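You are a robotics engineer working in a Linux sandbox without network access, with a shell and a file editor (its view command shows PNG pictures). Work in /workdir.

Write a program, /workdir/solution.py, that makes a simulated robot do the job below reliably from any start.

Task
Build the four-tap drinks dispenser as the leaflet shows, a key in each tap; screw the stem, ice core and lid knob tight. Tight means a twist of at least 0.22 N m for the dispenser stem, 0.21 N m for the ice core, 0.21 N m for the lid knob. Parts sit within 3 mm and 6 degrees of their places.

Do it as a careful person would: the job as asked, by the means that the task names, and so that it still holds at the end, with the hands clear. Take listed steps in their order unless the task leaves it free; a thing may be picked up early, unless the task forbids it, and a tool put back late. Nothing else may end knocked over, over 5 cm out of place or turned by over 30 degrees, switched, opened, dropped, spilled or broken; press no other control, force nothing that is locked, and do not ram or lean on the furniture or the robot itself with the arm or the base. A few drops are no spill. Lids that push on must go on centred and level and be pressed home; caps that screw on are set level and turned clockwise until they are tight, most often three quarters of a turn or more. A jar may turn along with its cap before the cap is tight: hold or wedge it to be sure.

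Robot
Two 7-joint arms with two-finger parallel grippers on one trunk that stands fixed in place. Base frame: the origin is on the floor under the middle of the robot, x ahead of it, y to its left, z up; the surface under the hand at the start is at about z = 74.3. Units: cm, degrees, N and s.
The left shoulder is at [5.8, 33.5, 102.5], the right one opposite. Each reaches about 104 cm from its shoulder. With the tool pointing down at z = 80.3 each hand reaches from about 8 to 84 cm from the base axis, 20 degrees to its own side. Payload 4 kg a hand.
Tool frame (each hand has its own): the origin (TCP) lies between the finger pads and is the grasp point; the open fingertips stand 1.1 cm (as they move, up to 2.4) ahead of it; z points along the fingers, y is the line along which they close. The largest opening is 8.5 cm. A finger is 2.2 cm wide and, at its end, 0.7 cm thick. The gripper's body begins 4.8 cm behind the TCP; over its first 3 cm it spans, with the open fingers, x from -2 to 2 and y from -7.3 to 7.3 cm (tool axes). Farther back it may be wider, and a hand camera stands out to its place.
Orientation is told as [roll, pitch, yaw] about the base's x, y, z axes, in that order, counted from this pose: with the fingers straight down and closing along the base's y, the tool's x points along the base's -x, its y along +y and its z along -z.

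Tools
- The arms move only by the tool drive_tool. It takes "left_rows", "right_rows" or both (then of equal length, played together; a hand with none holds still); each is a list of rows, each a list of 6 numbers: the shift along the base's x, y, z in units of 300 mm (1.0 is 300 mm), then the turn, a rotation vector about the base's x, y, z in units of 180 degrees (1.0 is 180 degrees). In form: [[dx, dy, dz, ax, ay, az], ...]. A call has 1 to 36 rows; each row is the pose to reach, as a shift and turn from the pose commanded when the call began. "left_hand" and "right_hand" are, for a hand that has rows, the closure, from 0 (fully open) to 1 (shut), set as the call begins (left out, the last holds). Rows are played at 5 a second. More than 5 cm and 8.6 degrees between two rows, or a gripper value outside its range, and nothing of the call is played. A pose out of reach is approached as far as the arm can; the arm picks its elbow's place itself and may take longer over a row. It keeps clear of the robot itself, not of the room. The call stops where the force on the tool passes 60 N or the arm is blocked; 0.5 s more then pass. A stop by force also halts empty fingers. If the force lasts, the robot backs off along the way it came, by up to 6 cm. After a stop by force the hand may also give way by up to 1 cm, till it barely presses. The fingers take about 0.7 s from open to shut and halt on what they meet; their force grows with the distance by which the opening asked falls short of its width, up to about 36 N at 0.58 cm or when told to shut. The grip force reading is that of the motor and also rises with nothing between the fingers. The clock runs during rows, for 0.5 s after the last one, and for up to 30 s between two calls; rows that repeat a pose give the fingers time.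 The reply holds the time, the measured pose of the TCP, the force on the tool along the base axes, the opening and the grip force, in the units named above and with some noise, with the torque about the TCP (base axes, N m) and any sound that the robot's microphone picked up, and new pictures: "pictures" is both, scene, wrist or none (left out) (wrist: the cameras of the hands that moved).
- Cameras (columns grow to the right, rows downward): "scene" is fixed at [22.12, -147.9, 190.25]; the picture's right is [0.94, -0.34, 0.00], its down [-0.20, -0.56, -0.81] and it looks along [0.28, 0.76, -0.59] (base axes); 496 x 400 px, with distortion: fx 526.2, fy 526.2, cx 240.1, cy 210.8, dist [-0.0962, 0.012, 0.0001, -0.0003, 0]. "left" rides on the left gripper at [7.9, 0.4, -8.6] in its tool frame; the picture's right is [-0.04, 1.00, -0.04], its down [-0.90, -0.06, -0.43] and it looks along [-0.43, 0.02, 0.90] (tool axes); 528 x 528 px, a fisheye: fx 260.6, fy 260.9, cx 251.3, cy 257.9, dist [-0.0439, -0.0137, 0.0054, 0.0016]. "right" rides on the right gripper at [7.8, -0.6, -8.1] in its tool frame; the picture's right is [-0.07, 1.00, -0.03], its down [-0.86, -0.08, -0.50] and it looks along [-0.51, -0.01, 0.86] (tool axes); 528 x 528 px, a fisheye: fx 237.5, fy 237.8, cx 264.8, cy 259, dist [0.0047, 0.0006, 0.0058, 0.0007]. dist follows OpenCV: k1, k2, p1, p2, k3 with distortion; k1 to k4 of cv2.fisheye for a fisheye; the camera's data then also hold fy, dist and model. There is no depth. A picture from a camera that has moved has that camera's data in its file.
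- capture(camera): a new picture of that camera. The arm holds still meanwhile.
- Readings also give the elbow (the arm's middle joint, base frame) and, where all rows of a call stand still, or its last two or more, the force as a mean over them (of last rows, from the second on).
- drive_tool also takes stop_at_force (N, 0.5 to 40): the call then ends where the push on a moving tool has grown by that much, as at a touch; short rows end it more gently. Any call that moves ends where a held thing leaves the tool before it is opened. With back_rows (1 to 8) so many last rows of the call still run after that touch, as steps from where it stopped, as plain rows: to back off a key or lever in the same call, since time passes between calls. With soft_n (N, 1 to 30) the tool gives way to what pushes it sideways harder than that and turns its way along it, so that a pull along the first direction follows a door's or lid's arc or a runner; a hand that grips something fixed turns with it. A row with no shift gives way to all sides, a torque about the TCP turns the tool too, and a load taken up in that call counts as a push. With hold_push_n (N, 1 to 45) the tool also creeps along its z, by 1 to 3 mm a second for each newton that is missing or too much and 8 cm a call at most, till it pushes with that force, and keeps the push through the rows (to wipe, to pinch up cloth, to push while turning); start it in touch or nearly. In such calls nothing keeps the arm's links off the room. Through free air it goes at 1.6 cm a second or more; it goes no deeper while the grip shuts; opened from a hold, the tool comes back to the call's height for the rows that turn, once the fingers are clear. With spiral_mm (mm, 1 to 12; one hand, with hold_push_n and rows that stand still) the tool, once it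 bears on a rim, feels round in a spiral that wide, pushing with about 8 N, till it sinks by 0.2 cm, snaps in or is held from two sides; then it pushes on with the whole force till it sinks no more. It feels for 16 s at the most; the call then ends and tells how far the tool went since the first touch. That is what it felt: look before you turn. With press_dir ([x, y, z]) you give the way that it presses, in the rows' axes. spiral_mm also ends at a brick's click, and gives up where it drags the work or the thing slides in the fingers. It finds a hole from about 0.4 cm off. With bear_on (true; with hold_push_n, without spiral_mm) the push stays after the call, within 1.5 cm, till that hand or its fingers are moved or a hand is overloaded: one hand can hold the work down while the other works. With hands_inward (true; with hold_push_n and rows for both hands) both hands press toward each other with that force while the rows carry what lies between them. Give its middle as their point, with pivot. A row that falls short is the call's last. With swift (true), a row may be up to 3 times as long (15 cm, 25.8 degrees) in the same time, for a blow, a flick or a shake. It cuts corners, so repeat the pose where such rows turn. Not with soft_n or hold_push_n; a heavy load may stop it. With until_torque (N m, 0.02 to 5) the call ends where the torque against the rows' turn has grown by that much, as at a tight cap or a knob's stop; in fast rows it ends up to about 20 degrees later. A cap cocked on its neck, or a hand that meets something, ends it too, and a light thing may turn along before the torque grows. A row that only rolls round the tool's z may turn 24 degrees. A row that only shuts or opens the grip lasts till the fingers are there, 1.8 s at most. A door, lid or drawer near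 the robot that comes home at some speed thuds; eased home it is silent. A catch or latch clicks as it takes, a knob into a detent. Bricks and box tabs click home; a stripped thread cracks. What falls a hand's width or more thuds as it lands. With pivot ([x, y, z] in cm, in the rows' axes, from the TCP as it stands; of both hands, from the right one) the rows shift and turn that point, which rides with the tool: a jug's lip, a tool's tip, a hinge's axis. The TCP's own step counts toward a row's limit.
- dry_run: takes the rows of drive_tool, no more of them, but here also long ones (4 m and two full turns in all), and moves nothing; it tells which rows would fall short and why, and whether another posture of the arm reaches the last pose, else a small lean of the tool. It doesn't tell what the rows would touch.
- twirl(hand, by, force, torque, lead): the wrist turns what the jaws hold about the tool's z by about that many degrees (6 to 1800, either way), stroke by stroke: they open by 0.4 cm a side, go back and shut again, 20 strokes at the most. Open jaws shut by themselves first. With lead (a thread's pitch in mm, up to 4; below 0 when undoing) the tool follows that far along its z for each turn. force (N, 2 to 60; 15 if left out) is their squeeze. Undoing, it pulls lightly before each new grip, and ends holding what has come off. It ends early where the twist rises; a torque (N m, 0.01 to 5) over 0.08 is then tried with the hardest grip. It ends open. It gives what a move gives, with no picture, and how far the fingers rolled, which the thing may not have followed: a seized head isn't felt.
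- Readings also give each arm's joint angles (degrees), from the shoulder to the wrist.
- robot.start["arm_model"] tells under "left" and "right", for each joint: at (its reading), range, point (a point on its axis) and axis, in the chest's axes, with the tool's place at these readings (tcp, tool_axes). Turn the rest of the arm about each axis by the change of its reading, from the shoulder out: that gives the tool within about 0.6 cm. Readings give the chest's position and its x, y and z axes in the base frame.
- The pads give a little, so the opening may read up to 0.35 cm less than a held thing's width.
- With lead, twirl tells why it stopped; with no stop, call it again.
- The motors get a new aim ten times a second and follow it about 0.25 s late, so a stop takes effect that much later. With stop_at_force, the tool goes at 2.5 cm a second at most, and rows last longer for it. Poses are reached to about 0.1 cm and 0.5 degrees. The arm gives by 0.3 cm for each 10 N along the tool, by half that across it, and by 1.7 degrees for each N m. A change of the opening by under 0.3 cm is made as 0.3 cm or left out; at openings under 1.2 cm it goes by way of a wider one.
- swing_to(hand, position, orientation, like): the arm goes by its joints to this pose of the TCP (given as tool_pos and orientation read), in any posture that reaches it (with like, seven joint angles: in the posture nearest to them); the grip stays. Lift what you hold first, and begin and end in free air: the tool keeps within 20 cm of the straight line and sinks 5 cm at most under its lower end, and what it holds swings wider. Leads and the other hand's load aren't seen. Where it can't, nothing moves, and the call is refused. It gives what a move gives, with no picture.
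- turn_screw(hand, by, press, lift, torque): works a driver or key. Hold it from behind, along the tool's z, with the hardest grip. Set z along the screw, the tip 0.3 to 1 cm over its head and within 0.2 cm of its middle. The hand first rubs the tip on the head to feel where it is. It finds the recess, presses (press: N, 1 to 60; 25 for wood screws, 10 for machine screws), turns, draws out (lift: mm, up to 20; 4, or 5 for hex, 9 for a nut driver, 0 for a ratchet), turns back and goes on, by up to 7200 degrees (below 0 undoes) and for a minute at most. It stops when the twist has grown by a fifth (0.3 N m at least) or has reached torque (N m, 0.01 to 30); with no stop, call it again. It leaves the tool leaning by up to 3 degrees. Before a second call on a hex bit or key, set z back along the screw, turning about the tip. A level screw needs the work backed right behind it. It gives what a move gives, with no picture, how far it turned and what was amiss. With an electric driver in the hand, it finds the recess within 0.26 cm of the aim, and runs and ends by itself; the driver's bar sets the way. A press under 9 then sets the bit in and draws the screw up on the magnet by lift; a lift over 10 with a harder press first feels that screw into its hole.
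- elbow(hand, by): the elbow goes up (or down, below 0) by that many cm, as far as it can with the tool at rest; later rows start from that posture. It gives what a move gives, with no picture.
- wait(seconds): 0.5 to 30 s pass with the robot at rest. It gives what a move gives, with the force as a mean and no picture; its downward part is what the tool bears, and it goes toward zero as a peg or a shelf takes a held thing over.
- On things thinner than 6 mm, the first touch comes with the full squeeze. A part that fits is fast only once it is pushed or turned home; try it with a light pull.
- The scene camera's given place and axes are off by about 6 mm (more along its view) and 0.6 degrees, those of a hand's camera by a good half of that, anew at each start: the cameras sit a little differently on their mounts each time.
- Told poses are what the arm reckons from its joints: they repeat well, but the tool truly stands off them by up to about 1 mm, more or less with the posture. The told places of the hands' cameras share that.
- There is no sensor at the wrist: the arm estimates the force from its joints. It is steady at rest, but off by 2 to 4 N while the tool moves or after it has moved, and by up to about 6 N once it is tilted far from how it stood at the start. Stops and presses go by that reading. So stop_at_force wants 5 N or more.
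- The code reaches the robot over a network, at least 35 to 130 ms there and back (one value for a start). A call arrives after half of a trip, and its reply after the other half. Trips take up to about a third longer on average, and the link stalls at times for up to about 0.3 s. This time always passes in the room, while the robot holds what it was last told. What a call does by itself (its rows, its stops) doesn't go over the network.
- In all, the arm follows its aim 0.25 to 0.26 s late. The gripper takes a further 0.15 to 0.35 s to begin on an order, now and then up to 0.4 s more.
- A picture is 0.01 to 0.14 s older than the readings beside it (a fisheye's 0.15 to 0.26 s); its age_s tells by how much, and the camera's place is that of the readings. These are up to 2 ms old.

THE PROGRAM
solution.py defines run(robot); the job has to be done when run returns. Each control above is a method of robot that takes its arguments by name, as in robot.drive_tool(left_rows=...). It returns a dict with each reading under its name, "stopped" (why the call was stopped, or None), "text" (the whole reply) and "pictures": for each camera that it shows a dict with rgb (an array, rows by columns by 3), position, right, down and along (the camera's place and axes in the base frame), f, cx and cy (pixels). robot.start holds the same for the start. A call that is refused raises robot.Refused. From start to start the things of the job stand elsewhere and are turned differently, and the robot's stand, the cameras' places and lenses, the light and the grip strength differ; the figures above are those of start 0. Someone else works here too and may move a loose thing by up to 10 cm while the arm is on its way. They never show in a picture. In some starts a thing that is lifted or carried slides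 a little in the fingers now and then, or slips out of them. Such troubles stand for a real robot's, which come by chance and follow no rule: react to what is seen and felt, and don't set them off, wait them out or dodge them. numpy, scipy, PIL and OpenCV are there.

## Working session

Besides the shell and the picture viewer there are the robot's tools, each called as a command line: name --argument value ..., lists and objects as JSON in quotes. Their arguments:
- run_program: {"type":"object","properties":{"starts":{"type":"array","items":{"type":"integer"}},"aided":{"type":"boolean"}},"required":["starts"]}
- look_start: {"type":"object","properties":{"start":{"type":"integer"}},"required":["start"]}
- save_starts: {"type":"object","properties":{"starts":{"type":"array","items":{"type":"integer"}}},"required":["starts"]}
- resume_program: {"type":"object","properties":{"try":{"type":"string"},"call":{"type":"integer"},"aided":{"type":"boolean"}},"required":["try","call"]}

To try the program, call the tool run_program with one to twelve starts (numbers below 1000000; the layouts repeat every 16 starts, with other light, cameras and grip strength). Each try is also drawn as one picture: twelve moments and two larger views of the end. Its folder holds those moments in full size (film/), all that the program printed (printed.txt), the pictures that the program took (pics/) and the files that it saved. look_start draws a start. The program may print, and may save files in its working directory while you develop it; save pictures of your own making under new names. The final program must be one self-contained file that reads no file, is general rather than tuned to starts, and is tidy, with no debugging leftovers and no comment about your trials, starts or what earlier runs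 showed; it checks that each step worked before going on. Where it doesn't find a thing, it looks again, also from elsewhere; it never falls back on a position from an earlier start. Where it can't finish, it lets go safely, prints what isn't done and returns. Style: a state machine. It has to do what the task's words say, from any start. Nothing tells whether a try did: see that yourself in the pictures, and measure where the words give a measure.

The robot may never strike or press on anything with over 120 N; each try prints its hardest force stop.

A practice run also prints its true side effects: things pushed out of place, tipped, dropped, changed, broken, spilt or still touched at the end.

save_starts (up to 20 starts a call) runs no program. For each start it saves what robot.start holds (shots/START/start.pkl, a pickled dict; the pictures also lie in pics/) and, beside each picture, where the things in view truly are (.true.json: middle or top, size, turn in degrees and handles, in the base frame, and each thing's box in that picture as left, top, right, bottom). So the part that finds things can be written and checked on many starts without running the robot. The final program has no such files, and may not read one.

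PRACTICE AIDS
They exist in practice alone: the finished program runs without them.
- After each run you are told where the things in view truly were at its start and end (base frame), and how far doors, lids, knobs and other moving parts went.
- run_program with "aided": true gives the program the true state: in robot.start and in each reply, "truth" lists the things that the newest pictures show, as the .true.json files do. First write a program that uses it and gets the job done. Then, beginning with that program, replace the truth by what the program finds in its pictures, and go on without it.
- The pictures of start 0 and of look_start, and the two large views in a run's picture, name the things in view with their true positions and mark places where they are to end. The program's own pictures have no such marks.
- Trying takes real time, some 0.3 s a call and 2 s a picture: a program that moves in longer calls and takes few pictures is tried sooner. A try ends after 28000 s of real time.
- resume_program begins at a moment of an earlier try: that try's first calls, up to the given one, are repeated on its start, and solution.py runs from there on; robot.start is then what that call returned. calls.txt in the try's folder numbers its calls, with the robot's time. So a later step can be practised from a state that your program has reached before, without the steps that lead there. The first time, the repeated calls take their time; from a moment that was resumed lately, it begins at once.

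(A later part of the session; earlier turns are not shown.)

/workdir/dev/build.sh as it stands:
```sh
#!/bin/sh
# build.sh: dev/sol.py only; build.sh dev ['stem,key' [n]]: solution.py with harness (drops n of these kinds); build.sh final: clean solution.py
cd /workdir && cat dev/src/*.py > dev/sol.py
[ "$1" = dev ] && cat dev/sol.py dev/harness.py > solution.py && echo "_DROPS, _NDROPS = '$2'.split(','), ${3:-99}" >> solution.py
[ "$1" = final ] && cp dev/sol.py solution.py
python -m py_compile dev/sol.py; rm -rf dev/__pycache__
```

```bash
cd /workdir && cat dev/src/50_find.py
```

```text
# ---------------------------------------------------------------- finding things

MAP_LOW, MAP_HIGH, MAP_STEP = np.array([30.0, -96.0]), np.array([118.0, 80.0]), 0.16
PLACES = level_grid(MAP_LOW, MAP_HIGH, 2 * MAP_STEP, 0)
CELLS, LAYER = 320, 0.6
ROUGH_TABLE_HEIGHT = 74.3
LEAST_MATCH = 0.22
ROAMING = 10.0


def find_grid(views, z):
    """The drip grid, known by its crowd of dots."""
    dots = np.vstack([bright_dots(view, np.r_[view.eye[:2], z + DOT_HEIGHT], 22) for view in views])
    if len(dots) < 30:
        return None
    middle = dots[cKDTree(dots).query_ball_point(dots, 7.5, return_length=True).argmax()]
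    crowd = dots[np.linalg.norm(dots - middle, axis=1) < 11]
    middle = np.percentile(crowd, (4, 96), axis=0).mean(0)
    grid = Thing("drip grid", frame(middle - DOT_HEIGHT * UP), 1.0)
    readings = [reading for view in best_views(grid, views, 4) if (reading := read_dots(view, grid, 2.5))]
    return max(readings, key=lambda reading: len(reading[1]))[0] if readings else None


def outline_spectra(guess):
    """The Fourier transforms of a thing's level edges as seen from above, by their layer."""
    points, tangents = guess.shape.edges(guess.local(guess.middle + [0.1, 0.1, 200]))
    points, tangents = guess.point(points), tangents @ guess.pose[:3, :3].T
    across = (tangents[:, 0] - 1j * tangents[:, 1]) ** 2 / len(points)
    index = np.round((points - guess.middle)[:, :2] / MAP_STEP).astype(int)
    layers, spectra = np.round(points[:, 2] / LAYER).astype(int), {}
    for layer in np.unique(layers):
        outline = np.zeros((CELLS, CELLS), np.complex64)
        np.add.at(outline, tuple(index[layers == layer].T), across[layers == layer])
        spectra[layer] = fft.fft2(outline).conj()
    return spectra


class Overhead(dict):
    """The Fourier transforms of a view's edges on level layers round the point under the camera."""

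    def __init__(self, view, z):
        super().__init__()
        corner = np.round((view.eye[:2] - MAP_LOW) / (2 * MAP_STEP)).astype(int) - CELLS // 4
        corner = np.clip(corner, 0, np.array(PLACES.shape[:2]) - CELLS // 2)
        low = PLACES[tuple(corner)]
        self.view, self.window = view, tuple(slice(c, c + CELLS // 2) for c in corner)
        self.plane = level_grid(low, low + (CELLS - 0.5) * MAP_STEP, MAP_STEP, 0)
        ground = self.plane[::2, ::2] + z * UP
        clear = ndimage.uniform_filter(sample(view.clear_mask, view.project(ground)), 25)
        self.weight = clear ** 4 * np.exp(-((ground - view.eye)[..., :2] ** 2).sum(-1) / 17 ** 2)

    def __missing__(self, layer):
        view, pixels = self.view, self.view.project(self.plane + layer * LAYER * UP)
        directions = edge_directions(sample(view.smooth, pixels), view.grain)[1]
        self[layer] = fft.fft2((directions[..., 0] + 1j * directions[..., 1]) * sample(view.clear_mask, pixels))
        return self[layer]

    def votes(self, outline):
        """How well an outline shows at each place of the window."""
        response = fft.ifft2(sum(self[layer] * outline[layer] for layer in outline)).real
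        return self.weight * cv2.dilate(response, np.ones((5, 5)))[::2, ::2]


def candidates(guesses, views, allowed, count, ways=1):
    """Guesses moved to the allowed places where their outlines show best, with so many of them to a place."""
    overheads, peaks, found = [Overhead(view, guesses[0].floor) for view in views], [], []
    weights = np.full(allowed.shape, 0.15, np.float32)
    for overhead in overheads:
        weights[overhead.window] += overhead.weight
    for guess in guesses:
        outline, score = outline_spectra(guess), np.zeros_like(weights)
        for overhead in overheads:
            score[overhead.window] += overhead.votes(outline)
        score = cv2.blur(score / weights, (3, 3)) * allowed
        high = (score == cv2.dilate(score, np.ones((9, 9)))) & (score > 0.02)
        peaks += sorted(zip(score[high], PLACES[high], [guess] * high.sum()), key=lambda peak: -peak[0])[:count]
    for _, spot, guess in sorted(peaks, key=lambda peak: -peak[0]):
        if len(found) < count and sum(np.linalg.norm((other.middle - spot)[:2]) < 2 for other in found) < ways:
            found.append(guess.resting(spot + guess.floor * UP))
    return found


def off_colour(thing, view):
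    """From 0 to 2: how unlike the thing's colour the picture is where its main solid should be."""
    skin = thing.shape.solids[0].skin()
    inner = thing.point(0.7 * skin + 0.15 * (skin.min(0) + skin.max(0)))
    tint = np.median(tints(sample(view.smooth, view.project(inner))), axis=0)
    return min(2.0, float((((tint - thing.shape.tint) / [0.25, 0.35, 0.6]) ** 2).sum()))


def unhidden(thing, views, others):
    """The share of a thing's edges in the views that the other things do not hide."""
    return sum(len(thing.edges(view, others)[0]) / (len(thing.edges(view)[0]) + 1) for view in views) / len(views)


def confirm(thing, views, others=()):
    """The thing where its nearest views place it, each on its own, rated by edges and colour."""
    views = best_views(thing, views, 4)
    if not views:
        return thing.moved(thing.pose)
    fits = [settle(thing, [view], 1.0, others) for view in views]
    found = thing.moved(frame(np.median([fit.at for fit in fits], axis=0), best(fits).pose[:3, :3]))
    found.match = (sum(fit.match for fit in fits) / (len(fits) + 0.2)
                   - 0.1 * np.median([off_colour(fit, view) for fit, view in zip(fits, views)]))
    return found


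def key_in(seat, size, view, others):
    """The key that the view shows at a seat, turned as it is; None if it shows the tap's bore better."""
    guesses = [Thing("key from above", pose, size) for pose in yawed(seat, 6)[:30]]
    key = search(guesses, [view], shifts_within(0.35, 0.07), others)[0]
    key = refine(key, [view], np.array([0.1, 0.1, 0, 0, 0, 5]), others)
    bore = settle(Thing("tap", shifted(seat, -TAP_FLOOR * size * UP), size), [view], 0.35)
    return replace(key, kind="key") if key.match > max(bore.match, LEAST_MATCH) else None


def brass_on(grid, views, others):
    """The spot of the drip grid on which something of brass lies, if any, and the views that show that spot."""
    spots, shown, brass = grid.point(shifts_within(7.8, 0.15) + 2.0 * UP), [], []
    for view in views:
        hidden = [solid.hides(other.local(spots), other.local(view.eye)) for other in others for solid in other.shape.solids]
        shown.append(view.sees(spots) & (cKDTree(spots[np.any(hidden, axis=0)]).query(spots)[0] > 0.5))
        yellow = tints(sample(view.smooth, view.project(spots)))[:, 1]
        brass.append(shown[-1] & (yellow > np.median(np.r_[yellow[shown[-1]], BLACK[1]]) + 0.3))
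    share = np.sum(brass, axis=0) / (np.sum(shown, axis=0) + 0.3)
    areas = np.array([share[near].sum() * 0.15 ** 2 for near in cKDTree(spots).query_ball_point(spots, 0.9)])
    n = areas.argmax()
    return spots[n], [view for view, seen in zip(views, shown) if seen[n] and areas[n] > 0.4]


def key_on(grid, views, others):
    """A key that lies on the drip grid, if any: its shank shows on the black, and its blade covers the dots."""
    spot, views = brass_on(grid, views, others)
    if not views:
        return None
    spot[2] = grid.point(DOT_HEIGHT * UP)[2]
    guesses = [Thing("key", pose, grid.size).resting(spot + pose[:3, 2] * [0.7, 0.7, 0])
               for pose in yawed(frame(rotation=turn([SHAPES["key"].leans[0], 0, 0])), 10)]
    keys = [settle(key, views, 0.1, others) for key in search(guesses, views, shifts_within(0.7, 0.1), others, 8)]
    face = shifts_within(1, 0.2, np.array([[1.0, 0, 0], [0, 0, 0.5]])) + [0, 0.3, 2.9]
    for key in keys:
        key.match -= min(tints(sample(view.smooth, view.project(key.point(face))))[:, 2].std() for view in views)
    return best(keys) if best(keys).match > 0.12 else None


def standing(kind, z, size):
    """A kind of thing standing on a level, turned in every way that makes a difference."""
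    shape = SHAPES[kind]
    yaws = np.arange(0, 360 / shape.folds, shape.turns) if shape.folds else [0]
    return [Thing(kind, frame(z * UP, turn(UP * yaw)), size) for yaw in yaws]


def tumbled(kind, z, size):
    """The ways in which a kind of thing may have come to rest on a level, or on something low that stands there."""
    shape, guesses = SHAPES[kind], []
    for rise in (0, 1.5, 3.0):
        guesses += standing(kind, z + rise, size)
    for angle in shape.leans:
        count = 1 + int(min(5 * (shape.radius + shape.height), 60) * math.sin(math.radians(angle)))
        spins = np.arange(0, 90, 7.5) if shape.folds > 2 else [0]
        for yaw, spin in product(np.linspace(0, 360, count, endpoint=False), spins):
            thing = Thing(kind, frame(rotation=turn(UP * yaw) @ turn([angle, 0, 0]) @ turn(UP * spin)), size)
            guesses += [thing.resting((z + rise) * UP) for rise in ((0, 1.5, 3.0) if shape.radius < 2.5 else (0,))]
    return guesses


class Table:
    """The table's top, known by its colour, and the leaflet that stands on it."""
    STEP, LEAFLET_AREA, LEAFLET_HEIGHT = 0.5, 100.0, 28.0

    def __init__(self, views, grid):
        self.z = grid.at[2]
        self.ground = level_grid(MAP_LOW, MAP_HIGH, self.STEP, self.z)
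        middle = (np.abs(self.ground[..., 0] - grid.at[0]) < 12) & (np.abs(self.ground[..., 1]) < 35)
        votes, total = 0, 0.004
        for side in {view.side for view in views}:
            seen = [self._seen_in(view) for view in views if view.side == side]
            usual = np.median(np.vstack([tint[middle & (weight > 0.1)] for tint, weight in seen]), axis=0)
            for tint, weight in seen:
                votes += weight * (np.linalg.norm((tint - usual) * [1, 1, 0.15], axis=-1) < 0.11)
                total += weight
        self.bare = (votes / total).astype(np.float32)
        labels, _ = ndimage.label(ndimage.binary_opening(self.bare > 0.5, iterations=3))
        top = (labels == np.bincount(labels[middle & (labels > 0)]).argmax()).astype(np.uint8)
        cv2.fillConvexPoly(top, cv2.convexHull(cv2.findNonZero(top)), 1)
        self.margins = ndimage.distance_transform_edt(np.pad(top, 1))[1:-1, 1:-1].astype(np.float32) * self.STEP

    def _seen_in(self, view):
        pixels = view.project(self.ground)
        return (tints(sample(cv2.blur(view.rgb, (3, 3)), pixels)),
                (sample(view.clear_mask, pixels) > 0.99) * unit(view.eye - self.ground)[..., 2] ** 6)

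    def margin(self, points):
        """How far inside the table's edge the points lie."""
        return sample(self.margins, ((points[..., :2] - MAP_LOW) / self.STEP)[..., ::-1])

    def leaflet(self, things):
        """Pillars around whatever covers much of the table and is none of the things."""
        known = np.vstack([thing.pillars() for thing in things])
        covered = (self.bare < 0.3) & (self.margins > 0) & (room_at(self.ground, known) > 1.5)
        labels, _ = ndimage.label(ndimage.binary_opening(covered, iterations=4))
        large = (labels > 0) & (np.bincount(labels.ravel())[labels] * self.STEP ** 2 > self.LEAFLET_AREA)
        points = self.ground[::6, ::6][ndimage.binary_erosion(large, iterations=3)[::6, ::6]]
        return points[:, [0, 1, 2, 2]] * [1, 1, 0, 1] + [0, 0, 2.5, self.LEAFLET_HEIGHT]


class Scene:
    """What stands where: loose parts, the parts built so far, and the things to leave alone."""
    LARGE = ("foot", "drip pan", "tap ring", "globe", "strainer", "lid", "key block")
    SMALL = ("stem", "ice core", "knob", "seal")

    def __init__(self, views, mounts):
        grid = find_grid(views, ROUGH_TABLE_HEIGHT)
        if grid is None:
            raise Setback("the drip grid was not found")
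        grid = Thing(grid.kind, shifted(grid.pose, (ROUGH_TABLE_HEIGHT - grid.at[2]) * UP), 1.0)
        self.size, self.loose, self.built, self.fixtures, self.lost = 1.0, [grid], [], [], []
        self._calibrate(views, mounts)
        self.table, self.leaflet = Table(views, grid), np.zeros((0, 4))
        self._discover(self.LARGE, views, 3)
        self.leaflet = self.table.leaflet(self.things)
        for _ in range(2):
            self._calibrate(views, mounts)
        self.table.z = grid.at[2]
        self._discover(self.SMALL, views, 8)
        self._find_keys(views)
        if (seal := self.named("seal")) and seal.at[2] > self.table.z + 0.5:
            self.fixtures.append(Thing("seal rest", frame([*seal.at[:2], self.table.z]), self.size))

    def _calibrate(self, views, mounts):
        sightings = [(thing, view, *marks) for thing in self.loose for view in views
                     if thing.shape.tint != GLASS and (marks := read_marks(view, thing))]
        self.size = calibrate(sightings, mounts, self.size)
        for thing in self.things:
            thing.size = self.size
            thing.pose = shifted(thing.pose, (self.loose[0].at[2] - thing.at[2]) * UP)

    def _discover(self, kinds, views, tries):
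        """Add a standing thing of each of these kinds, where nothing else stands."""
        allowed, found = (self.table.margin(PLACES) > 1) & (room_at(PLACES, self.pillars()) > 0.8), []
        for kind in kinds:
            rises = [0, SHAPES["seal rest"].height] if kind == "seal" else [0]
            guesses = [guess for rise in rises for guess in standing(kind, self.table.z + rise * self.size, self.size)]
            found += [confirm(guess, views) for guess in candidates(guesses, views, allowed, tries)]
        self._adopt([thing for thing in found if thing.match > LEAST_MATCH])

    def _adopt(self, found):
        """Add the best find of each kind, unless a better one of another kind has its place."""
        added = []
        for thing in sorted(found, key=lambda thing: -thing.match - 0.02 * thing.shape.radius):
            if all(other.kind != thing.kind and room_at(thing.middle, other.pillars()) > 1 for other in added):
                added.append(thing)
                (self.fixtures if thing.shape.tint == WOOD else self.loose).append(thing)

    def _find_keys(self, views):
        """Add the keys that stand in the key block."""
        block = self.named("key block")
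        if block is None or not best_views(block, views, 1):
            return
        block.pose = settle(block, best_views(block, views, 4), 0.8).pose
        for slot in KEY_SLOTS:
            guesses = [key.moved(shifted(key.pose, block.point(slot))) for key in standing("key", 0, self.size)]
            showing = best_views(guesses[0], views, 4) or views
            key = settle(search(guesses, showing, shifts_within(0.3, 0.1), [block])[0], showing, 0.1, [block])
            if key.certain and "key" in self.missing:
                self.loose.append(key)

    def _find_key_on_grid(self, views):
        """Add a key that has fallen from its tap onto the drip grid."""
        grid = self.named("drip grid")
        if "key" in self.missing and self.named("tap ring") in self.built:
            above = [thing for thing in self.near(grid) if thing.floor > grid.floor]
            self.loose += filter(None, [key_on(grid, views, above)])
            self.lost = [thing for thing in self.lost if thing.kind in self.missing]

    @property
    def things(self):
        return self.built + self.loose + self.fixtures

    @property
    def missing(self):
        """The kinds of which fewer things are known than the job has."""
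        needed = Counter([part.kind for part in LEAFLET] + ["key block"])
        return set(needed - Counter(thing.kind for thing in self.things))

    @property
    def key_seats(self):
        """The poses of keys that stand crosswise in the taps."""
        ring = self.named("tap ring")
        return [frame([*ring.point(tap[:3, 3])[:2], ring.at[2] + TAP_FLOOR * self.size],
                      turn(UP * bearing((ring.pose @ tap)[:3, 1]))) for tap in TAPS]

    def askew(self, limit):
        """The built keys that are more than so many degrees from crosswise, each with its seat."""
        return [(key, seat) for key in self.built if key.kind == "key" for seat in self.key_seats
                if apart(key.pose, seat) < 1 and abs(key.pose[:3, 0] @ seat[:3, 1]) > math.radians(limit)]

    def named(self, kind):
        return next((thing for thing in self.things if thing.kind == kind), None)

    def waiting(self, kind):
        return [thing for thing in self.loose if thing.kind == kind]

    def pillars(self, without=(), roaming=0.0):
        """Pillars around everything; those of loose parts wider by as much as someone may have moved them."""
        return np.vstack([self.leaflet] + [thing.pillars() + [0, 0, roaming * (thing in self.loose), 0]
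                                           for thing in self.things if thing not in without]
                         + [thing.pillars() + [0, 0, ROAMING, 0] for thing in self.lost if roaming])

    def roof(self, thing):
        """The built parts that hang over a thing, if it lies in or right beside the drip pan."""
        return [other for other in self.built if thing.middle[2] < min(other.floor - 1, self.table.z + 8)
                and apart(other.pose, thing.pose) < 9 + thing.radius]

    def near(self, thing):
        """The things that may hide some of a thing."""
        return [other for other in self.things if other is not thing and (rise := other.top[2] - thing.floor) > 0.2
                and np.linalg.norm((thing.middle - other.middle)[:2]) < thing.radius + other.radius + rise]

    def build(self, thing):
        self.loose.remove(thing)
        self.built.append(thing)

    def with_built(self, thing, pose):
        """The scene as it would be with a loose part built in at a pose."""
        scene = copy(self)
        scene.loose, scene.built = [other for other in self.loose if other is not thing], self.built + [thing.moved(pose)]
        return scene

    def lose(self, thing):
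        """Note that a thing is no longer where it was. A key at the block casts doubt on all that stands there."""
        doubtful, block = [thing], self.named("key block")
        if thing.kind == "key" and block and room_at(thing.middle, block.pillars()) < 1:
            doubtful = [block] + [key for key in self.waiting("key") if room_at(key.middle, block.pillars()) < 1]
        self.lost += doubtful
        for things in (self.built, self.loose, self.fixtures):
            things[:] = [other for other in things if other not in doubtful]

    def follow(self, thing, view):
        """Put a loose thing exactly where the view shows it. In the shade of the dispenser it shows but faintly."""
        seen = settle(thing, [view], 1.0, self.near(thing))
        if not seen.certain and thing.kind != "key":
            seen = settle(thing, [view], 3.0, self.near(thing))
        least = LEAST_MATCH * (0.6 if self.roof(thing) else 1) + 0.1 * apart(seen.pose, thing.pose)
        if not seen.certain and seen.match < least:
            raise Setback("it is not where it was")
        thing.pose = seen.pose

    def review(self, views, without=()):
        """Lose the loose parts that these views should show well, and do not."""
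        for thing in [thing for thing in self.loose if thing.kind != "key" and thing not in without]:
            good = [view for view in best_views(thing, views, 3) if unit(view.eye - thing.middle)[2] > 0.6
                    and unhidden(thing, [view], self.near(thing)) > 0.7]
            if good and max(settle(thing, [view], 0.6, self.near(thing)).match for view in good) < LEAST_MATCH:
                self.lose(thing)

    def review_keys(self, views):
        """From a view of each tap: how the ring is turned now, which taps have a key, and how these are turned."""
        ring, hiding = self.named("tap ring"), [thing for thing in self.built if thing.kind != "key"]
        guesses = [ring.moved(turned(ring.pose, UP * angle)) for angle in range(-45, 45)]
        ring.pose = settle(search(guesses, views, shifts_within(0.2, 0.1), hiding)[0], views, 0.1, hiding).pose
        self.built, self.lost = list(hiding), [thing for thing in self.lost if thing.kind != "key"]
        for seat, view in zip(self.key_seats, views):
            if key := key_in(seat, self.size, view, hiding):
                self.built.append(key.moved(frame(seat[:3, 3], key.pose[:3, :3])))
            else:
                self.lost.append(Thing("key", frame([*seat[:2, 3], self.table.z]), self.size))
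        self._find_key_on_grid(views)

    def rated(self, guesses, views):
        """Fits from guesses at a stray thing, rated by edges and colour."""
        found = []
        for guess in guesses:
            if len(showing := best_views(guess, views, 3)) < 2:
                continue
            thing = locate(guess, showing, self.near(guess))
            thing.match *= min(1.0, unhidden(thing, showing, self.near(guess)) / 0.6)
            thing.match -= 0.1 * np.median([off_colour(thing, view) for view in showing])
            if lean(thing.pose) < (4 if thing.at[2] < self.table.z + 0.35 else 1.5):
                thing.pose = uprighted(thing.pose, thing.middle)
            rise = thing.floor - self.table.z
            if rise < (0.8 if thing.kind == "globe" else 0.35):
                thing.pose = shifted(thing.pose, -rise * UP)
            known = [other for other in self.things if other.kind == thing.kind]
            if rise > -0.6 and all(np.linalg.norm(thing.middle - other.middle) > 2 for other in known):
                found.append(thing)
        return found

    def strays(self, kind, views):
        """Rated fits of a kind of thing, however it has come to rest."""
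        ways = tumbled(kind, self.table.z, self.size)
        allowed = (self.table.margin(PLACES) > 1) & (room_at(PLACES, self.leaflet) > 0)
        guesses = candidates(ways, views, allowed, 18, ways=3) + [thing for thing in self.lost if thing.kind == kind]
        found = self.rated(guesses, views)
        if found and (first := best(found)).match > LEAST_MATCH:
            guesses = [way.resting(np.r_[first.middle[:2], way.floor])
                       for way in ways if abs(way.floor - first.floor) < 1]
            showing = best_views(first, views, 3) or views
            found += self.rated(search(guesses, showing, shifts_within(0.9, 0.15), keep=3), views)
        return found

    def regain(self, views):
        """Add the missing things that these views show."""
        if "key block" in self.missing:
            self._discover(["key block"], views, 3)
            self._find_keys(views)
        self._find_key_on_grid(views)
        self._adopt([thing for kind in sorted(self.missing - {"key block"})
                     for thing in self.strays(kind, views) if thing.certain])
```

```bash
cd /workdir && cat dev/src/70_plan.py; ls runs | tail -30; cat dev/t_jolt.py; cat dev/ev.sh
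```

```text
# ---------------------------------------------------------------- the leaflet

@dataclass(frozen=True)
class Part:
    """How a kind of part is held and where it goes, at the nominal size."""
    kind: str
    seat: float          # its bottom over the table once it is in place
    entry: float         # its bottom over the table where it can first catch on the way down
    support: str         # the built part by which it is aimed
    width: float         # what the fingers close on
    tips: float          # how far over its bottom the fingertips stay
    tilt: float = 45.0   # how far the hand may be tilted as it sets the part in
    rim: float = 0.0     # the radius at which it is pinched by its wall
    waist: tuple = ()    # when it lies: how far along it is taken, and its width there
    twist: float = 0.0   # N m to which it is screwed
    weight: float = 3.0  # N
    rub: int = 0         # after so many misses it is rubbed round where it catches, till it sinks
    stir: float = 0.0    # the radius at which it is led round as it sinks into a rim
    offers: int = 8      # after so many misses it is put back and taken anew
    slack: float = 0.85  # a touch nearer to its seat than this means that it has gone in
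    stop: float = -0.6   # how far over its seat the hand stops at the latest; it drops the rest of the way
    play: tuple = (0, 0, 1.3, 0, 15, 0)   # how it can slide and swing in the fingers


NEVER = 99
LEAFLET = [
    Part("foot", 0.0, 1.0, "", 2.26, 1.75, weight=14.8, rub=NEVER),
    Part("drip pan", 1.55, 5.4, "foot", 0.45, 0.38, tilt=38, rim=8.15, rub=NEVER, play=(0, 0, 0, 8, 8, 8)),
    Part("drip grid", 1.85, 5.4, "foot", 3.6, 1.3),
    Part("stem", 4.07, 5.4, "foot", 3.39, 5.7, tilt=0, waist=(4.1, 3.0), twist=0.22),
    Part("tap ring", 9.6, 13.85, "stem", 4.82, 1.8),
    *[Part("key", 11.5, 13.2, "tap ring", 0.75, 2.15, tilt=30, waist=(2.85, 2.44), rub=NEVER, slack=1.35,
           play=(0,) * 6)] * 4,
    Part("seal", 13.2, 15.65, "tap ring", 4.52, 0.03, tilt=20, rub=4, slack=0.7, stop=0.3),
    Part("globe", 13.7, 15.65, "stem", 0.69, 5.6, tilt=50, rim=4.6, rub=NEVER, play=(0, 0, 1.3, 0, 8, 8)),
    Part("ice core", 14.2, 15.65, "stem", 3.03, 6.2, tilt=0, waist=(5.0, 3.0), twist=0.21),
    Part("strainer", 14.2, 26.1, "ice core", 4.11, 0.45, tilt=0, rub=NEVER, slack=6.35, stop=4.9),
    Part("lid", 21.23, 26.1, "ice core", 2.64, 2.55, rub=NEVER, stir=0.27, offers=4, slack=0.22),
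    Part("knob", 24.97, 26.1, "ice core", 3.0, 1.0, tilt=0, waist=(2.15, 3.0), twist=0.21),
]
PARTS = {part.kind: part for part in LEAFLET}


# ---------------------------------------------------------------- planning

TILTS = (0, 10, 20, 30, 38, 45, 50)
SIDE_GRIPS = [(1.2, 0), (0.4, 0), (0.4, 25), (0.4, -25)]   # how far past a lying part's axis, and how far round it
END_GRIP_TILTS = (-20, -10, 0, 45)                         # for a key that has to go in beside the globe
LOW_TILTS = (-60, -50, -40, -30, 40, 50, 60)               # for a key that lies under the taps
BACK_OFF = 3.5                                             # how far the hand first draws back from under them
OPENING, NARROW_OPENING, NUDGE_GAP = 1.8, 0.8, 0.7
UNWORKABLE = 1000.0


@dataclass
class Transfer:
    """One arm's carrying of one part, to its seat or to a spot on the table."""
    arm: Arm
    thing: Thing
    width: float
    opening: float            # how much wider than the part the fingers come down
    grip: np.ndarray          # the tool's pose in the part's frame
    to_seat: bool
    cost: float
    goal: np.ndarray = None   # the part's pose when it is set down
    drawn: bool = False       # it is slid along the table

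    @property
    def works(self):
        return self.cost < UNWORKABLE


def cheapest(moves):
    return min(moves, key=lambda move: move.cost)


def lies(thing):
    return bool(PARTS[thing.kind].waist) and lean(thing.pose) > 45


def pinch(point, width, yaw, tilt, across):
    """The tool's pose with its fingertips down at a point's level, and the point so far off their middle."""
    rise = (1.1 - abs(across)) * abs(math.sin(math.radians(tilt)))
    return frame(point + rise * UP, tool_axes(yaw, tilt)) @ frame([across, 0, -fingertip(width)])


def grips(thing, most_tilt):
    """The ways to hold a thing: its width there, an array of like tool poses in its frame, and a cost."""
    part, size, folds = PARTS[thing.kind], thing.size, thing.shape.folds
    if lies(thing):
        point, width = thing.point(part.waist[0] * UP), part.waist[1] * size
        for (depth, roll), tilt, side in product(SIDE_GRIPS[:1 if folds else None], range(-50, 51, 10), (90, -90)):
            tips = point - min(depth, point[2] - thing.floor - 0.1) * UP
            pose = pinch(tips, width, bearing(thing.pose[:3, 0]) + side, tilt, np.clip(tilt / 40, -1.1, 1.1))
            pose = turned(pose, roll * thing.pose[:3, 2], point)
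            yield width, np.linalg.inv(thing.pose) @ pose[None], (depth < 1) * (4 + abs(tilt) / 5)
        return
    tilts = {sign * tilt for tilt in TILTS for sign in (1, -1 if lean(thing.pose) > 4 else 1) if tilt <= most_tilt}
    for tilt, side in product(sorted(tilts), (1, -1) if part.rim else (0,)):
        grip = pinch(size * np.array([0, side * part.rim, part.tips]), size * part.width, 45 * (folds == 4), tilt,
                     0 if part.rim else np.clip(tilt / 45, -0.55, 0.55))
        yield size * part.width, yawed(grip, 360 / (folds or 24), np.zeros(3)), 0
    for tilt in END_GRIP_TILTS if thing.kind == "key" else ():
        width = size * part.waist[1]
        yield width, yawed(pinch(size * part.tips * UP, width, 90, tilt, 0.55), 180, np.zeros(3)), 40


def low_grips(key):
    """The ways to fish a lying key from under the taps: by its blade or from end to end, and also askew."""
    spans = [(*PARTS["key"].waist, 90), (key.shape.height / 2, key.shape.height, 0)]
    for (along, width, yaw), skew, tilt, side in product(spans, range(-30, 31, 15), LOW_TILTS, (0, 180)):
        tips, width = np.r_[key.point(along * UP)[:2], key.floor + 0.1], width * key.size
        pose = pinch(tips, width, bearing(key.pose[:3, 0]) + yaw + skew + side, tilt, np.clip(tilt / 40, -1.1, 1.1))
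        yield width, np.linalg.inv(key.pose) @ pose[None], (90 - yaw) / 20 + abs(skew) / 3


def excess(value, start, scale):
    """A cost that is 0 up to start, and 1 at a distance of scale beyond it."""
    return np.maximum((value - start) / scale, 0) ** 2


def strain(arm, poses, lift, weight, balls, pillars, floor):
    """What it costs the arm to stand at each of the poses, over a floor, and to rise from there."""
    burden = arm.burden(poses, weight)
    lowest = (poses[:, 2, :3] @ balls[:, :3].T + poses[:, 2, 3:] - balls[:, 3] - 0.8 * (balls[:, 2] < -4)).min(1)
    cost = excess(burden, EASY_BURDEN, 1.5) + 1.5 * (1 + poses[:, 2, 2])
    cost += UNWORKABLE * ((burden > FULL_BURDEN) | (lowest < floor - 0.1) | (poses[:, 2, 2] > -0.42))
    for rise in (lift, 0):
        reach, forearm, bend, roll = arm.posture(frame(rise * UP) @ poses)
        cost += excess(reach, 66, 4) + excess(reach, 42, -6) + excess(bend, 35, -15) + excess(bend, 95, 12)
        cost += 0.3 * (roll / 100) ** 2 + excess(np.abs(roll), 115, 20)
        cost += UNWORKABLE * ((reach > FULL_REACH) | (bend < 12) | (bend > 110) | (np.abs(roll) > ROLL_LIMIT))
    pillars = pillars - [0, 0, 0, 2] * (pillars[:, 3:] < floor + 0.3)
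    for n in np.nonzero(cost < UNWORKABLE)[0]:
        limb = [np.r_[-WRIST_BACK * UP - k * forearm[n] @ poses[n, :3, :3], 5.0] for k in (7, 14, 21)]
        room = clearance(poses[n:n + 1], np.vstack([balls, limb]), pillars)[0]
        cost[n] += excess(room, 1.6, -0.7) + UNWORKABLE * (room < 0.2)
    return cost


def stooping(poses, balls, roof):
    """What it costs the hand to stand at each of the poses under some things, and to draw back from there."""
    flip = frame(rotation=turn([180, 0, 0]))
    hanging = np.vstack([thing.moved(flip @ thing.pose).pillars() for thing in roof])
    room = np.minimum(*[clearance(flip @ poses @ frame(-back * UP), balls, hanging) for back in (0, BACK_OFF)])
    return excess(room, 1.6, -0.5) + UNWORKABLE * (room < 0.3)


class Planner:
    """Chooses the building site, and for each part an arm, a grip and, if need be, a stop on the way."""

    def __init__(self, scene, arms):
        self.scene, self.arms, self.site = scene, arms, None
        self.failed = []   # tool poses at which a grasp has come to nothing

    def seats(self, kind):
        """Where the next part of this kind may go."""
        scene, support = self.scene, self.scene.named(PARTS[kind].support)
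        if kind == "key":
            return [seat for seat in scene.key_seats if all(apart(seat, thing.pose) > 2 for thing in scene.built)]
        return [frame([*(support.at if support else self.site)[:2], scene.table.z + PARTS[kind].seat * scene.size])]

    def goals(self, kind):
        """An array of the seats, each turned in every way that is allowed."""
        return np.vstack([yawed(seat, 180 if kind == "key" else 15) for seat in self.seats(kind)])

    def seated(self, thing):
        """Whether a part sits in its seat."""
        return (lean(thing.pose) < (2.5 if thing.kind == "lid" else 4)
                and any(np.linalg.norm(thing.at - seat[:3, 3]) < 0.4 for seat in self.seats(thing.kind)))

    def under_taps(self, thing):
        """Whether it is a key that lies under the taps."""
        return thing.kind == "key" and lies(thing) and bool(self.scene.roof(thing))

    def transfer(self, thing, goals=None, to_seat=False, without=()):
        """The cheapest way to carry a thing in one go to one of some goals. Without goals, only to take hold of it."""
        scene, part, moves = self.scene, PARTS[thing.kind], []
        under = [other for other in scene.built if to_seat and LEAFLET.index(PARTS[other.kind]) <= LEAFLET.index(part)]
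        beside, roof = scene.pillars([thing, *without, *under]), scene.roof(thing)
        around = beside if to_seat and apart(thing.pose, goals[0]) < 1 else scene.pillars([thing, *without, *roof])
        lift = max([5.0] + [other.top[2] + 1 - goals[0, 2, 3] for other in under])
        weight = 0 if goals is None else part.weight * scene.size ** 3
        ways = low_grips(thing) if self.under_taps(thing) else grips(thing, part.tilt if to_seat else TILTS[-1])
        for arm, opening, (width, holds, extra) in product(self.arms, (OPENING, NARROW_OPENING), ways):
            balls, starts = hand_balls(round(width + opening, 1)), thing.pose @ holds
            costs = strain(arm, starts, 5.0, weight, balls, around, thing.floor) + extra + 5 * (OPENING - opening)
            if roof and costs.min() < UNWORKABLE:
                costs += stooping(starts, balls, roof)
            for pose in self.failed:
                costs += 4 * (np.linalg.norm((starts - pose) * [1, 1, 1, 0.2], axis=(1, 2)) < 1)
            move = Transfer(arm, thing, width, opening, holds[costs.argmin()], to_seat, costs.min())
            if goals is not None and move.works:
                costs = strain(arm, goals @ move.grip, lift, weight, balls, beside, scene.table.z)
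                costs += np.abs(arm.posture(goals @ move.grip)[3] - arm.posture(thing.pose @ move.grip)[3]) / 150
                move.goal, move.cost = goals[costs.argmin()], move.cost + costs.min()
            moves.append(move)
        return cheapest(moves)

    def key_moves(self):
        """The moves of the cheapest way to share out the waiting keys among the empty taps."""
        seats = self.seats("key")
        moves = [[self.transfer(key, yawed(seat, 180), True) for seat in seats] for key in self.scene.waiting("key")]
        sharings = [[row[n] for row, n in zip(moves, order)] for order in permutations(range(len(seats)), len(moves))]
        return min(sharings, key=lambda sharing: sum(move.cost for move in sharing))

    def to_seat(self, thing):
        """The cheapest way to a part's seat; for the tap ring, with what the keys will cost then."""
        if thing.kind != "tap ring":
            return self.transfer(thing, self.goals(thing.kind), True)
        seat = self.seats(thing.kind)[0]
        moves = [self.transfer(thing, yawed(turned(seat, UP * yaw), 90), True) for yaw in range(0, 90, 15)]
        for move in moves:
            if move.works:
                later = Planner(self.scene.with_built(thing, move.goal), self.arms)
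                move.cost += sum(min(key.cost, 60) for key in later.key_moves()) / 4
        return cheapest(moves)

    def overreach(self, arm, kind, points, height, tilt):
        """Roughly, the wrist's distance beyond easy reach with a part's bottom at a height over the points."""
        part = PARTS[kind]
        sine, cosine = math.sin(math.radians(tilt)), math.cos(math.radians(tilt))
        length = WRIST_BACK + fingertip(part.width)
        level = np.linalg.norm(points[..., :2] - arm.shoulder[:2], axis=-1) - length * sine * (0.7 if SHAPES[kind].folds else 1)
        rise = self.scene.table.z + (height + part.tips) * self.scene.size + length * cosine - arm.shoulder[2]
        return np.hypot(level, rise) - EASY_REACH

    def best_site(self):
        """The spot to build on: within reach for every step, and with few parts to clear out of the way."""
        scene, foot = self.scene, self.scene.named("foot")
        spots = np.vstack([foot.at, level_grid((42, -62), (76, 62), 1.0, scene.table.z).reshape(-1, 3)])
        cost = 0.01 * np.linalg.norm(spots - foot.at, axis=1) + 0.5 * (np.arange(len(spots)) > 0)
        cost += excess(scene.table.margin(spots), 9.5, -2) ** 2 + excess(room_at(spots, scene.leaflet), 16, -2)
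        for thing in scene.fixtures + [thing for thing in scene.loose if thing is not foot]:
            room = room_at(spots, thing.pillars()) / scene.size
            if thing.kind in ("key block", "seal rest", "key"):
                cost += excess(room, {"key block": 10.2, "seal rest": 8.8, "key": 13.5}[thing.kind], -1.3) ** 2
            else:
                cost += np.minimum(excess(room, self.room_needed(thing) + 2, -2), 1.2)
        top = 0
        for part in dict.fromkeys(LEAFLET):
            thing, ways = scene.named(part.kind), []
            for arm in self.arms:
                relay = thing is not None and self.overreach(arm, part.kind, thing.at, 5, part.tilt) > 1.5
                beyond = self.overreach(arm, part.kind, spots, top + 1, part.tilt) + TAP_RADIUS * (part.kind == "key")
                ways.append(excess(beyond, -1, 3) ** 2 + relay * (UNWORKABLE if part.kind == "key" else 1.2))
            cost += np.min(ways, axis=0)
            top = max(top, part.seat + SHAPES[part.kind].height)
        return spots[cost.argmin()]

    @staticmethod
    def room_needed(thing):
        """How far from the dispenser's axis a waiting part has to keep."""
        return {"drip pan": 7.7, "drip grid": 9.4, "stem": 9.6, "seal": 9.6}.get(thing.kind, 10.4)

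    def in_the_way(self, thing):
        """Whether a waiting part stands too near the site, or has fallen over or onto something."""
        return thing.kind != "key" and (
            room_at(self.site, thing.pillars()) < self.room_needed(thing) * thing.size or lean(thing.pose) > 4
            or (thing.floor > self.scene.table.z + 0.3 and thing.kind != "seal"))

    def set_aside(self, thing, onward=False, lying=False):
        """Stand a thing on a free spot, or lay it there crosswise to the arm.

        With onward, the spot is one from which it can then be taken to its seat.
        """
        scene, site, part = self.scene, self.site, PARTS[thing.kind]
        model = thing.moved(frame(rotation=turn([thing.shape.leans[0] if lying else 0, 0, 0])))
        spots = level_grid((42, -70), (86, 70), 1.5, scene.table.z).reshape(-1, 3)
        arm = min(self.arms, key=lambda arm: np.linalg.norm(site - arm.shoulder))
        distance = np.linalg.norm(spots - thing.at, axis=1)
        room, margin = room_at(spots, scene.pillars([thing])), scene.table.margin(spots)
        cost = 0.03 * distance + excess(distance, 6, -2) + excess(margin, model.radius + 5, -2)
        cost += excess(room, max(model.radius + 3, 8), -2.5) ** 2
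        cost += excess(np.linalg.norm(spots - site, axis=1), 15 + model.radius, -2)
        cost += excess(self.overreach(arm, part.kind, spots, 5, 0 if lying else part.tilt / 2), -3, 3)
        cost += UNWORKABLE * ((np.minimum(room, margin) < model.radius + 1) | (not self.transfer(thing).works))
        moves = []
        while cost.min() < UNWORKABLE and len(moves) < 25 and not any(move.cost < 5 + len(moves) for move in moves):
            spot = spots[cost.argmin()]
            goals = yawed(model.resting(spot).pose, 15, spot)
            move = self.transfer(thing, goals[np.abs(goals[:, :3, 2] @ heading(bearing(spot - arm.shoulder))) < 0.4])
            if (onward or thing.kind == "key") and move.works:
                later = self.transfer(thing.moved(move.goal), self.goals(thing.kind), True, [thing]).cost
                move.cost += later if onward else min(later, 50)
            move.cost += cost.min()
            moves.append(move)
            cost[np.linalg.norm(spots - spot, axis=1) < 6] = UNWORKABLE
        if moves and cheapest(moves).works:
            return cheapest(moves)
        return self.set_aside(thing, lying=True) if lies(thing) and not lying else None

    def neighbours(self, thing):
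        """The parts near a thing that can be set aside."""
        return [other for other in self.scene.loose
                if other is not thing and other.kind != "key" and apart(other.pose, thing.pose) < 22]

    def unblock(self, thing, seats=None):
        """Carry off a neighbour that keeps the hand from a thing, or from a grip that suits one of some seats."""
        def works(*without):
            return self.transfer(thing, seats, seats is not None, without).works

        others = self.neighbours(thing)
        if works() or not works(*others):
            return None
        others.sort(key=lambda other: (not works(other), apart(other.pose, thing.pose)))
        return next(filter(None, map(self.set_aside, others)), None)

    def draw_nearer(self, thing):
        """Slide a thing toward the shoulder that cannot lift it from so far, or first clear its way."""
        move, radius = self.transfer(thing), thing.radius + 0.8
        if not move.works:
            return None
        inward, pillars = bearing(move.arm.shoulder - thing.at), self.scene.pillars([thing])
        way = max((thing.at + np.outer([1.5, 3], heading(inward + angle)) for angle in (0, -25, 25, -50, 50)),
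                  key=lambda points: min(room_at(points, pillars).min(), radius))
        if room_at(way, pillars).min() >= radius:
            return replace(move, goal=frame(way[-1], thing.pose[:3, :3]), drawn=True)
        others = [other for other in self.neighbours(thing) if room_at(way, other.pillars()).min() < radius]
        return next(filter(None, map(self.set_aside, others)), None)

    def next_key(self):
        """The next move that brings a key nearer to a tap."""
        moves = self.key_moves()
        move = min(moves, key=lambda move: (not move.works, np.linalg.norm((move.thing.at - self.site)[:2])))
        if self.under_taps(move.thing):
            return self.set_aside(move.thing, lying=True) or self.unblock(move.thing)
        if move.works:
            return move
        return self.unblock(move.thing, self.goals("key")) or self.set_aside(move.thing, onward=True)

    def nudges(self, askew):
        """For each askew key within reach: an arm, and the poses through which the sides of its fingers square it.

        They first brush past the blade's outer end, then press on its face, and draw back.
        """
        nudges, scene = [], self.scene
        for key, seat in askew:
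            face, inward = key.moved(seat).point([0, -0.33, 2.75]), seat[:3, 1]
            poses = np.array([turned(pinch(face, NUDGE_GAP, bearing(-side * inward), side * tilt, -1.1 * side),
                                     slant * inward, face)
                              for side, tilt, slant in product((1, -1), (-3, *TILTS), range(-24, 25, 8))])
            costs = np.array([strain(arm, poses, 5.0, 0, hand_balls(NUDGE_GAP), scene.pillars([key]), scene.table.z)
                              for arm in self.arms])
            if costs.min() < UNWORKABLE:
                arm, pose = self.arms[costs.min(1).argmin()], poses[costs.min(0).argmin()]
                aside = math.copysign(2.0, np.prod(key.pose[:3, 0] @ seat[:3, :2]))
                steps = [(aside, -0.55), (0, -0.55), (0, 0.2), (0, -1.0)]
                nudges.append((arm, [shifted(pose, seat[:3, :2] @ step) for step in steps]))
        return nudges

    def advance(self, kind):
        """The next move that brings a waiting part of this kind nearer to its seat."""
        scene = self.scene
        if scene.built or self.site is None:
            self.site = scene.built[0].at if scene.built else self.best_site()
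        for thing in sorted(scene.loose, key=lambda thing: -thing.top[2]):
            if thing.kind != kind and self.in_the_way(thing) and (move := self.set_aside(thing) or self.unblock(thing)):
                return move
        if kind == "key":
            return self.next_key()
        thing = scene.waiting(kind)[0]
        if lean(thing.pose) < 4 and (move := self.to_seat(thing)).works:
            return move
        return self.set_aside(thing, onward=True) or self.unblock(thing) or (self.draw_nearer(thing) if kind == "foot" else None)


044_start37
044_start49
044_start51
044_start58
044_start61
045_start49
046_start49
047_start64
047_start66
047_start68
047_start70
047_start71
047_start74
047_start76
047_start78
048_start65
048_start67
048_start69
048_start72
048_start76
049_start65
050_start65
051_start64
051_start66
051_start68
051_start70
051_start73
051_start75
051_start77
051_start79
from lab import *
import re
for d in sorted(glob.glob(f'/workdir/runs/{sys.argv[1]}_*')):
    run=os.path.basename(d)
    try: L=open(d+'/log.txt').read().split('\n'); P=pk(run)
    except Exception: continue
    i=[k for k,l in enumerate(L) if l.startswith('PLAN ice core') and 'seat' in l]
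    if not i: continue
    out=[]; prev=None
    for l in L[i[-1]+1:]:
        if 'KEYS' in l or l.startswith('PLAN'): break
        m=re.search(r'\[([^\]]*)\] \[([^\]]*)\] F\[([^\]]*)\] T\[([^\]]*)\].* (-?\d+)\]',l)
        if not m: continue
        if 'until_torque' in l: out.append(f"{abs(int(m[5])-int(prev[5]))}({float(m[1].split()[2])-float(prev[1].split()[2]):+.2f})")
        prev=m
    def keys(s):
        T=s['truth'] or []; r=[t for t in T if t['name']=='tap ring']
        if not r: return None
        return {int(round((bearing(np.subtract(t['centre'],r[0]['centre']))-r[0]['yaw'])/90))%4:round(float(wrap(t['yaw']-r[0]['yaw'],90))) for t in T if t['name']=='tap key' and t['centre'][2]>r[0]['centre'][2]}
    n=[k for k,s in enumerate(P) if s['kind']=='ice core' and s['state']=='check' and s['goal'][2,3]>s['z']+3]
    if not n: continue
    a=next((keys(s) for s in P[n[0]-1::-1] if keys(s)),{}); b=keys(P[n[0]]) or {}
    print(run[:3],run[9:],[b[k]-a.get(k,0) for k in b],' '.join(out[-int(sys.argv[2]) if len(sys.argv)>2 else -3:]))
#!/bin/sh
# ev.sh 023 [extra pattern]: setbacks per start, repeats folded
for d in $(ls -dv /workdir/runs/$1_*); do echo "== ${d##*/}: $(tail -1 $d/printed.txt | cut -c1-22) spirals $(grep -c spiral $d/log.txt)"; grep -E "^!!|^DROP|${2:-XXX}" $d/log.txt | sed -E "s/(Setback|Slipped)\(.//; s/ +/ /g; s/stopped in row [0-9]+ \([a-z ]+\)://; s/; the commanded.*//" | cut -c1-${3:-120} | uniq -c | sed -E 's/^ +(1 )?//'; done
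```

```bash
cd /workdir/dev && ls ../runs/044_start37 ../runs/043* | head -30; cat x_screw.py | head -90; cat mkx.sh; for r in 042 044 047 048 051; do python t_jolt.py $r 5; done
```

```text
../runs/043_start49:
calls.txt
film
film.png
log.txt
pics
printed.txt
shots.pk
solution.py

../runs/043_start51:
calls.txt
film
film.png
log.txt
pics
printed.txt
shots.pk
solution.py

../runs/043_start53:
calls.txt
film
film.png
log.txt
pics
printed.txt
shots.pk
solution.py

def run(robot):
    np.set_printoptions(precision=2,suppress=True,linewidth=200)
    import pickle
    robot.start['arm_model']=pickle.load(open('/workdir/shots/0/start.pkl','rb'))['arm_model'] if 'arm_model' not in robot.start else robot.start['arm_model']
    body=Body(robot); log=open('log.txt','w',buffering=1); arm=body.arms[1]
    def T(tag):
        t=[t for t in robot.capture(camera='right')['truth'] if t['name'] in('dispenser stem','drip grid')]
        print(tag,arm.pose[:3,3],'F',arm.read('ft_force'),'Tz',arm.read('ft_torque')[2],'q7',arm.read('joint angles')[6],[(x['centre'],x['yaw'],x['tilt']) for x in t][::-1],file=log); return t
    c=np.array(T('start')[-1]['centre']); arm.ask_gap(0)
    for k in range(5):
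        P=arm.aim; arm.follow([shifted(P,z*UP) for z in (.2,.4,.6,.6)]); T(' pull'); arm.follow([shifted(P,z*UP) for z in (.4,.2,0,0)])
        arm.follow([turned(arm.aim,-a*UP,c) for a in np.linspace(0,40,7)],hold_push_n=5); T(40*k+40)
    arm.ask_gap(5.5); arm.stay(8); T('open')
    for k in range(2): arm.follow(rolled(arm.aim,-200)); T('back')
#!/bin/sh
cd /workdir/dev; ./build.sh dev; cat xbase.py $1 >> ../solution.py
042 33 [0, 0, 0, 0] 245(-0.14) 245(-0.13) 32(-0.02) 205(-0.09)
042 34 [1, 1, 0, 0] 247(-0.12) 245(-0.09) 245(-0.08) 128(-0.06)
042 35 [0, 0, 0, 0] 248(-0.13) 246(-0.16) 245(-0.14) 176(-0.08)
042 36 [0, 0, 0, 0] 241(-0.12) 240(-0.13) 240(-0.12) 202(-0.08)
042 37 [0, 0, -1, 0] 246(-0.11) 246(-0.11) 175(-0.07) 242(-0.14)
042 38 [-19, -7, -1, -13] 246(-0.10) 246(-0.09) 246(-0.08) 53(-0.02) 19(-0.01)
042 39 [0, 0, 1, 0] 244(-0.12) 244(-0.12) 245(-0.10) 210(-0.11)
042 40 [-30, -7, 12] 249(-0.16) 249(-0.13) 248(-0.11) 249(-0.11) 20(-0.13)
042 42 [1, 1, 1, 1] 247(-0.11) 245(-0.10) 246(-0.14) 245(-0.13) 56(-0.03)
042 43 [0, 0, 0, 0] 247(-0.12) 246(-0.13) 245(-0.10) 246(-0.12) 115(-0.06)
042 44 [0, 1, 0, 0] 32(-0.01) 241(-0.09) 238(-0.10) 238(-0.13) 172(-0.07)
042 46 [1, 0, 1, 0] 248(-0.14) 248(-0.09) 248(-0.12) 205(-0.09)
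044 34 [26, -8] 247(-0.12) 245(-0.11) 120(-0.05) 19(-0.01) 29(-0.01)
044 37 [10, 4, 4, 16] 246(-0.09) 246(-0.11) 247(-0.10) 151(-0.08) 20(-0.01)
044 49 [3, 33, -22] 244(-0.10) 245(-0.12) 244(-0.10) 23(-0.02) 2(+0.00)
044 51 [16, -1, 14, 7] 246(-0.15) 245(-0.12) 121(-0.06) 1(-0.02) 12(+0.00)
044 58 [-1, -23, 10, 12] 245(-0.13) 245(-0.13) 118(-0.04) 34(-0.02) 1(-0.01)
044 61 [0, 11, 15, 19] 244(-0.11) 245(-0.12) 244(-0.13) 225(-0.13) 15(+0.00)
047 64 [1, 2, -1, 1] 241(-0.13) 240(-0.14) 18(-0.01) 10(-0.01) 1(-0.01)
047 66 [0, -1, 0, 0] 247(-0.12) 246(-0.11) 245(-0.09) 125(-0.05) 3(+0.00)
047 68 [10, 5, -29, 20] 11(-0.01) 55(-0.02) 2(+0.00) 14(-0.03) 1(+0.00)
047 70 [-1, 0, 1, 1] 247(-0.10) 247(-0.11) 246(-0.10) 53(-0.02) 3(+0.00)
047 71 [0, 0, 0, 0] 244(-0.08) 244(-0.07) 212(-0.09) 1(+0.00) 1(-0.01)
047 74 [-1, 0, 0, -1] 246(-0.09) 245(-0.09) 106(-0.02) 16(-0.01) 1(-0.01)
047 76 [8, 8, 5, 3] 238(-0.03) 20(-0.01) 238(-0.06) 195(-0.06) 7(+0.00)
047 78 [2, -10, 1, 3] 247(-0.11) 210(-0.08) 1(+0.00) 23(-0.01) 1(+0.00)
048 65 [-8, 2, 12] 234(-0.09) 9(+0.00) 3(+0.00) 30(-0.03) 1(+0.00)
048 67 [-7, 7, 5, 17] 65(-0.03) 246(-0.10) 115(-0.06) 13(-0.04) 4(+0.00)
048 69 [0, 0, 1, 1] 248(-0.14) 246(-0.10) 246(-0.08) 168(-0.06) 6(-0.01)
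048 72 [0, 0, 0, 0] 249(-0.14) 249(-0.12) 249(-0.14) 22(-0.03) 3(+0.00)
048 76 [0, 1, -2, 1] 239(-0.05) 238(-0.04) 239(-0.03) 218(-0.06) 5(+0.00)
051 64 [-7, 7, -6, 1] 241(-0.12) 30(-0.03) 2(-0.01) 15(-0.01) 0(+0.00)
051 66 [5, 2, 0, 2] 247(-0.15) 246(-0.10) 246(-0.11) 136(-0.05) 6(+0.00)
051 68 [-9, 24, 33, 3] 241(-0.13) 205(-0.11) 0(-0.01) 8(+0.00) 2(-0.01)
051 70 [-3, -9, -6, 1] 247(-0.11) 246(-0.10) 247(-0.10) 50(-0.04) 2(+0.00)
051 73 [3, -7, 15] 245(-0.14) 245(-0.13) 245(-0.17) 42(-0.03) 2(-0.01)
051 75 [1, 1, 0, 1] 177(-0.08) 245(-0.12) 170(-0.07) 7(-0.01) 5(-0.01)
051 77 [0, 0, 0, 0] 244(-0.13) 244(-0.11) 204(-0.09) 37(-0.02) 1(+0.00)
051 79 [-37, -20] 246(-0.10) 244(-0.10) 245(-0.10) 81(-0.08) 2(+0.00)
```

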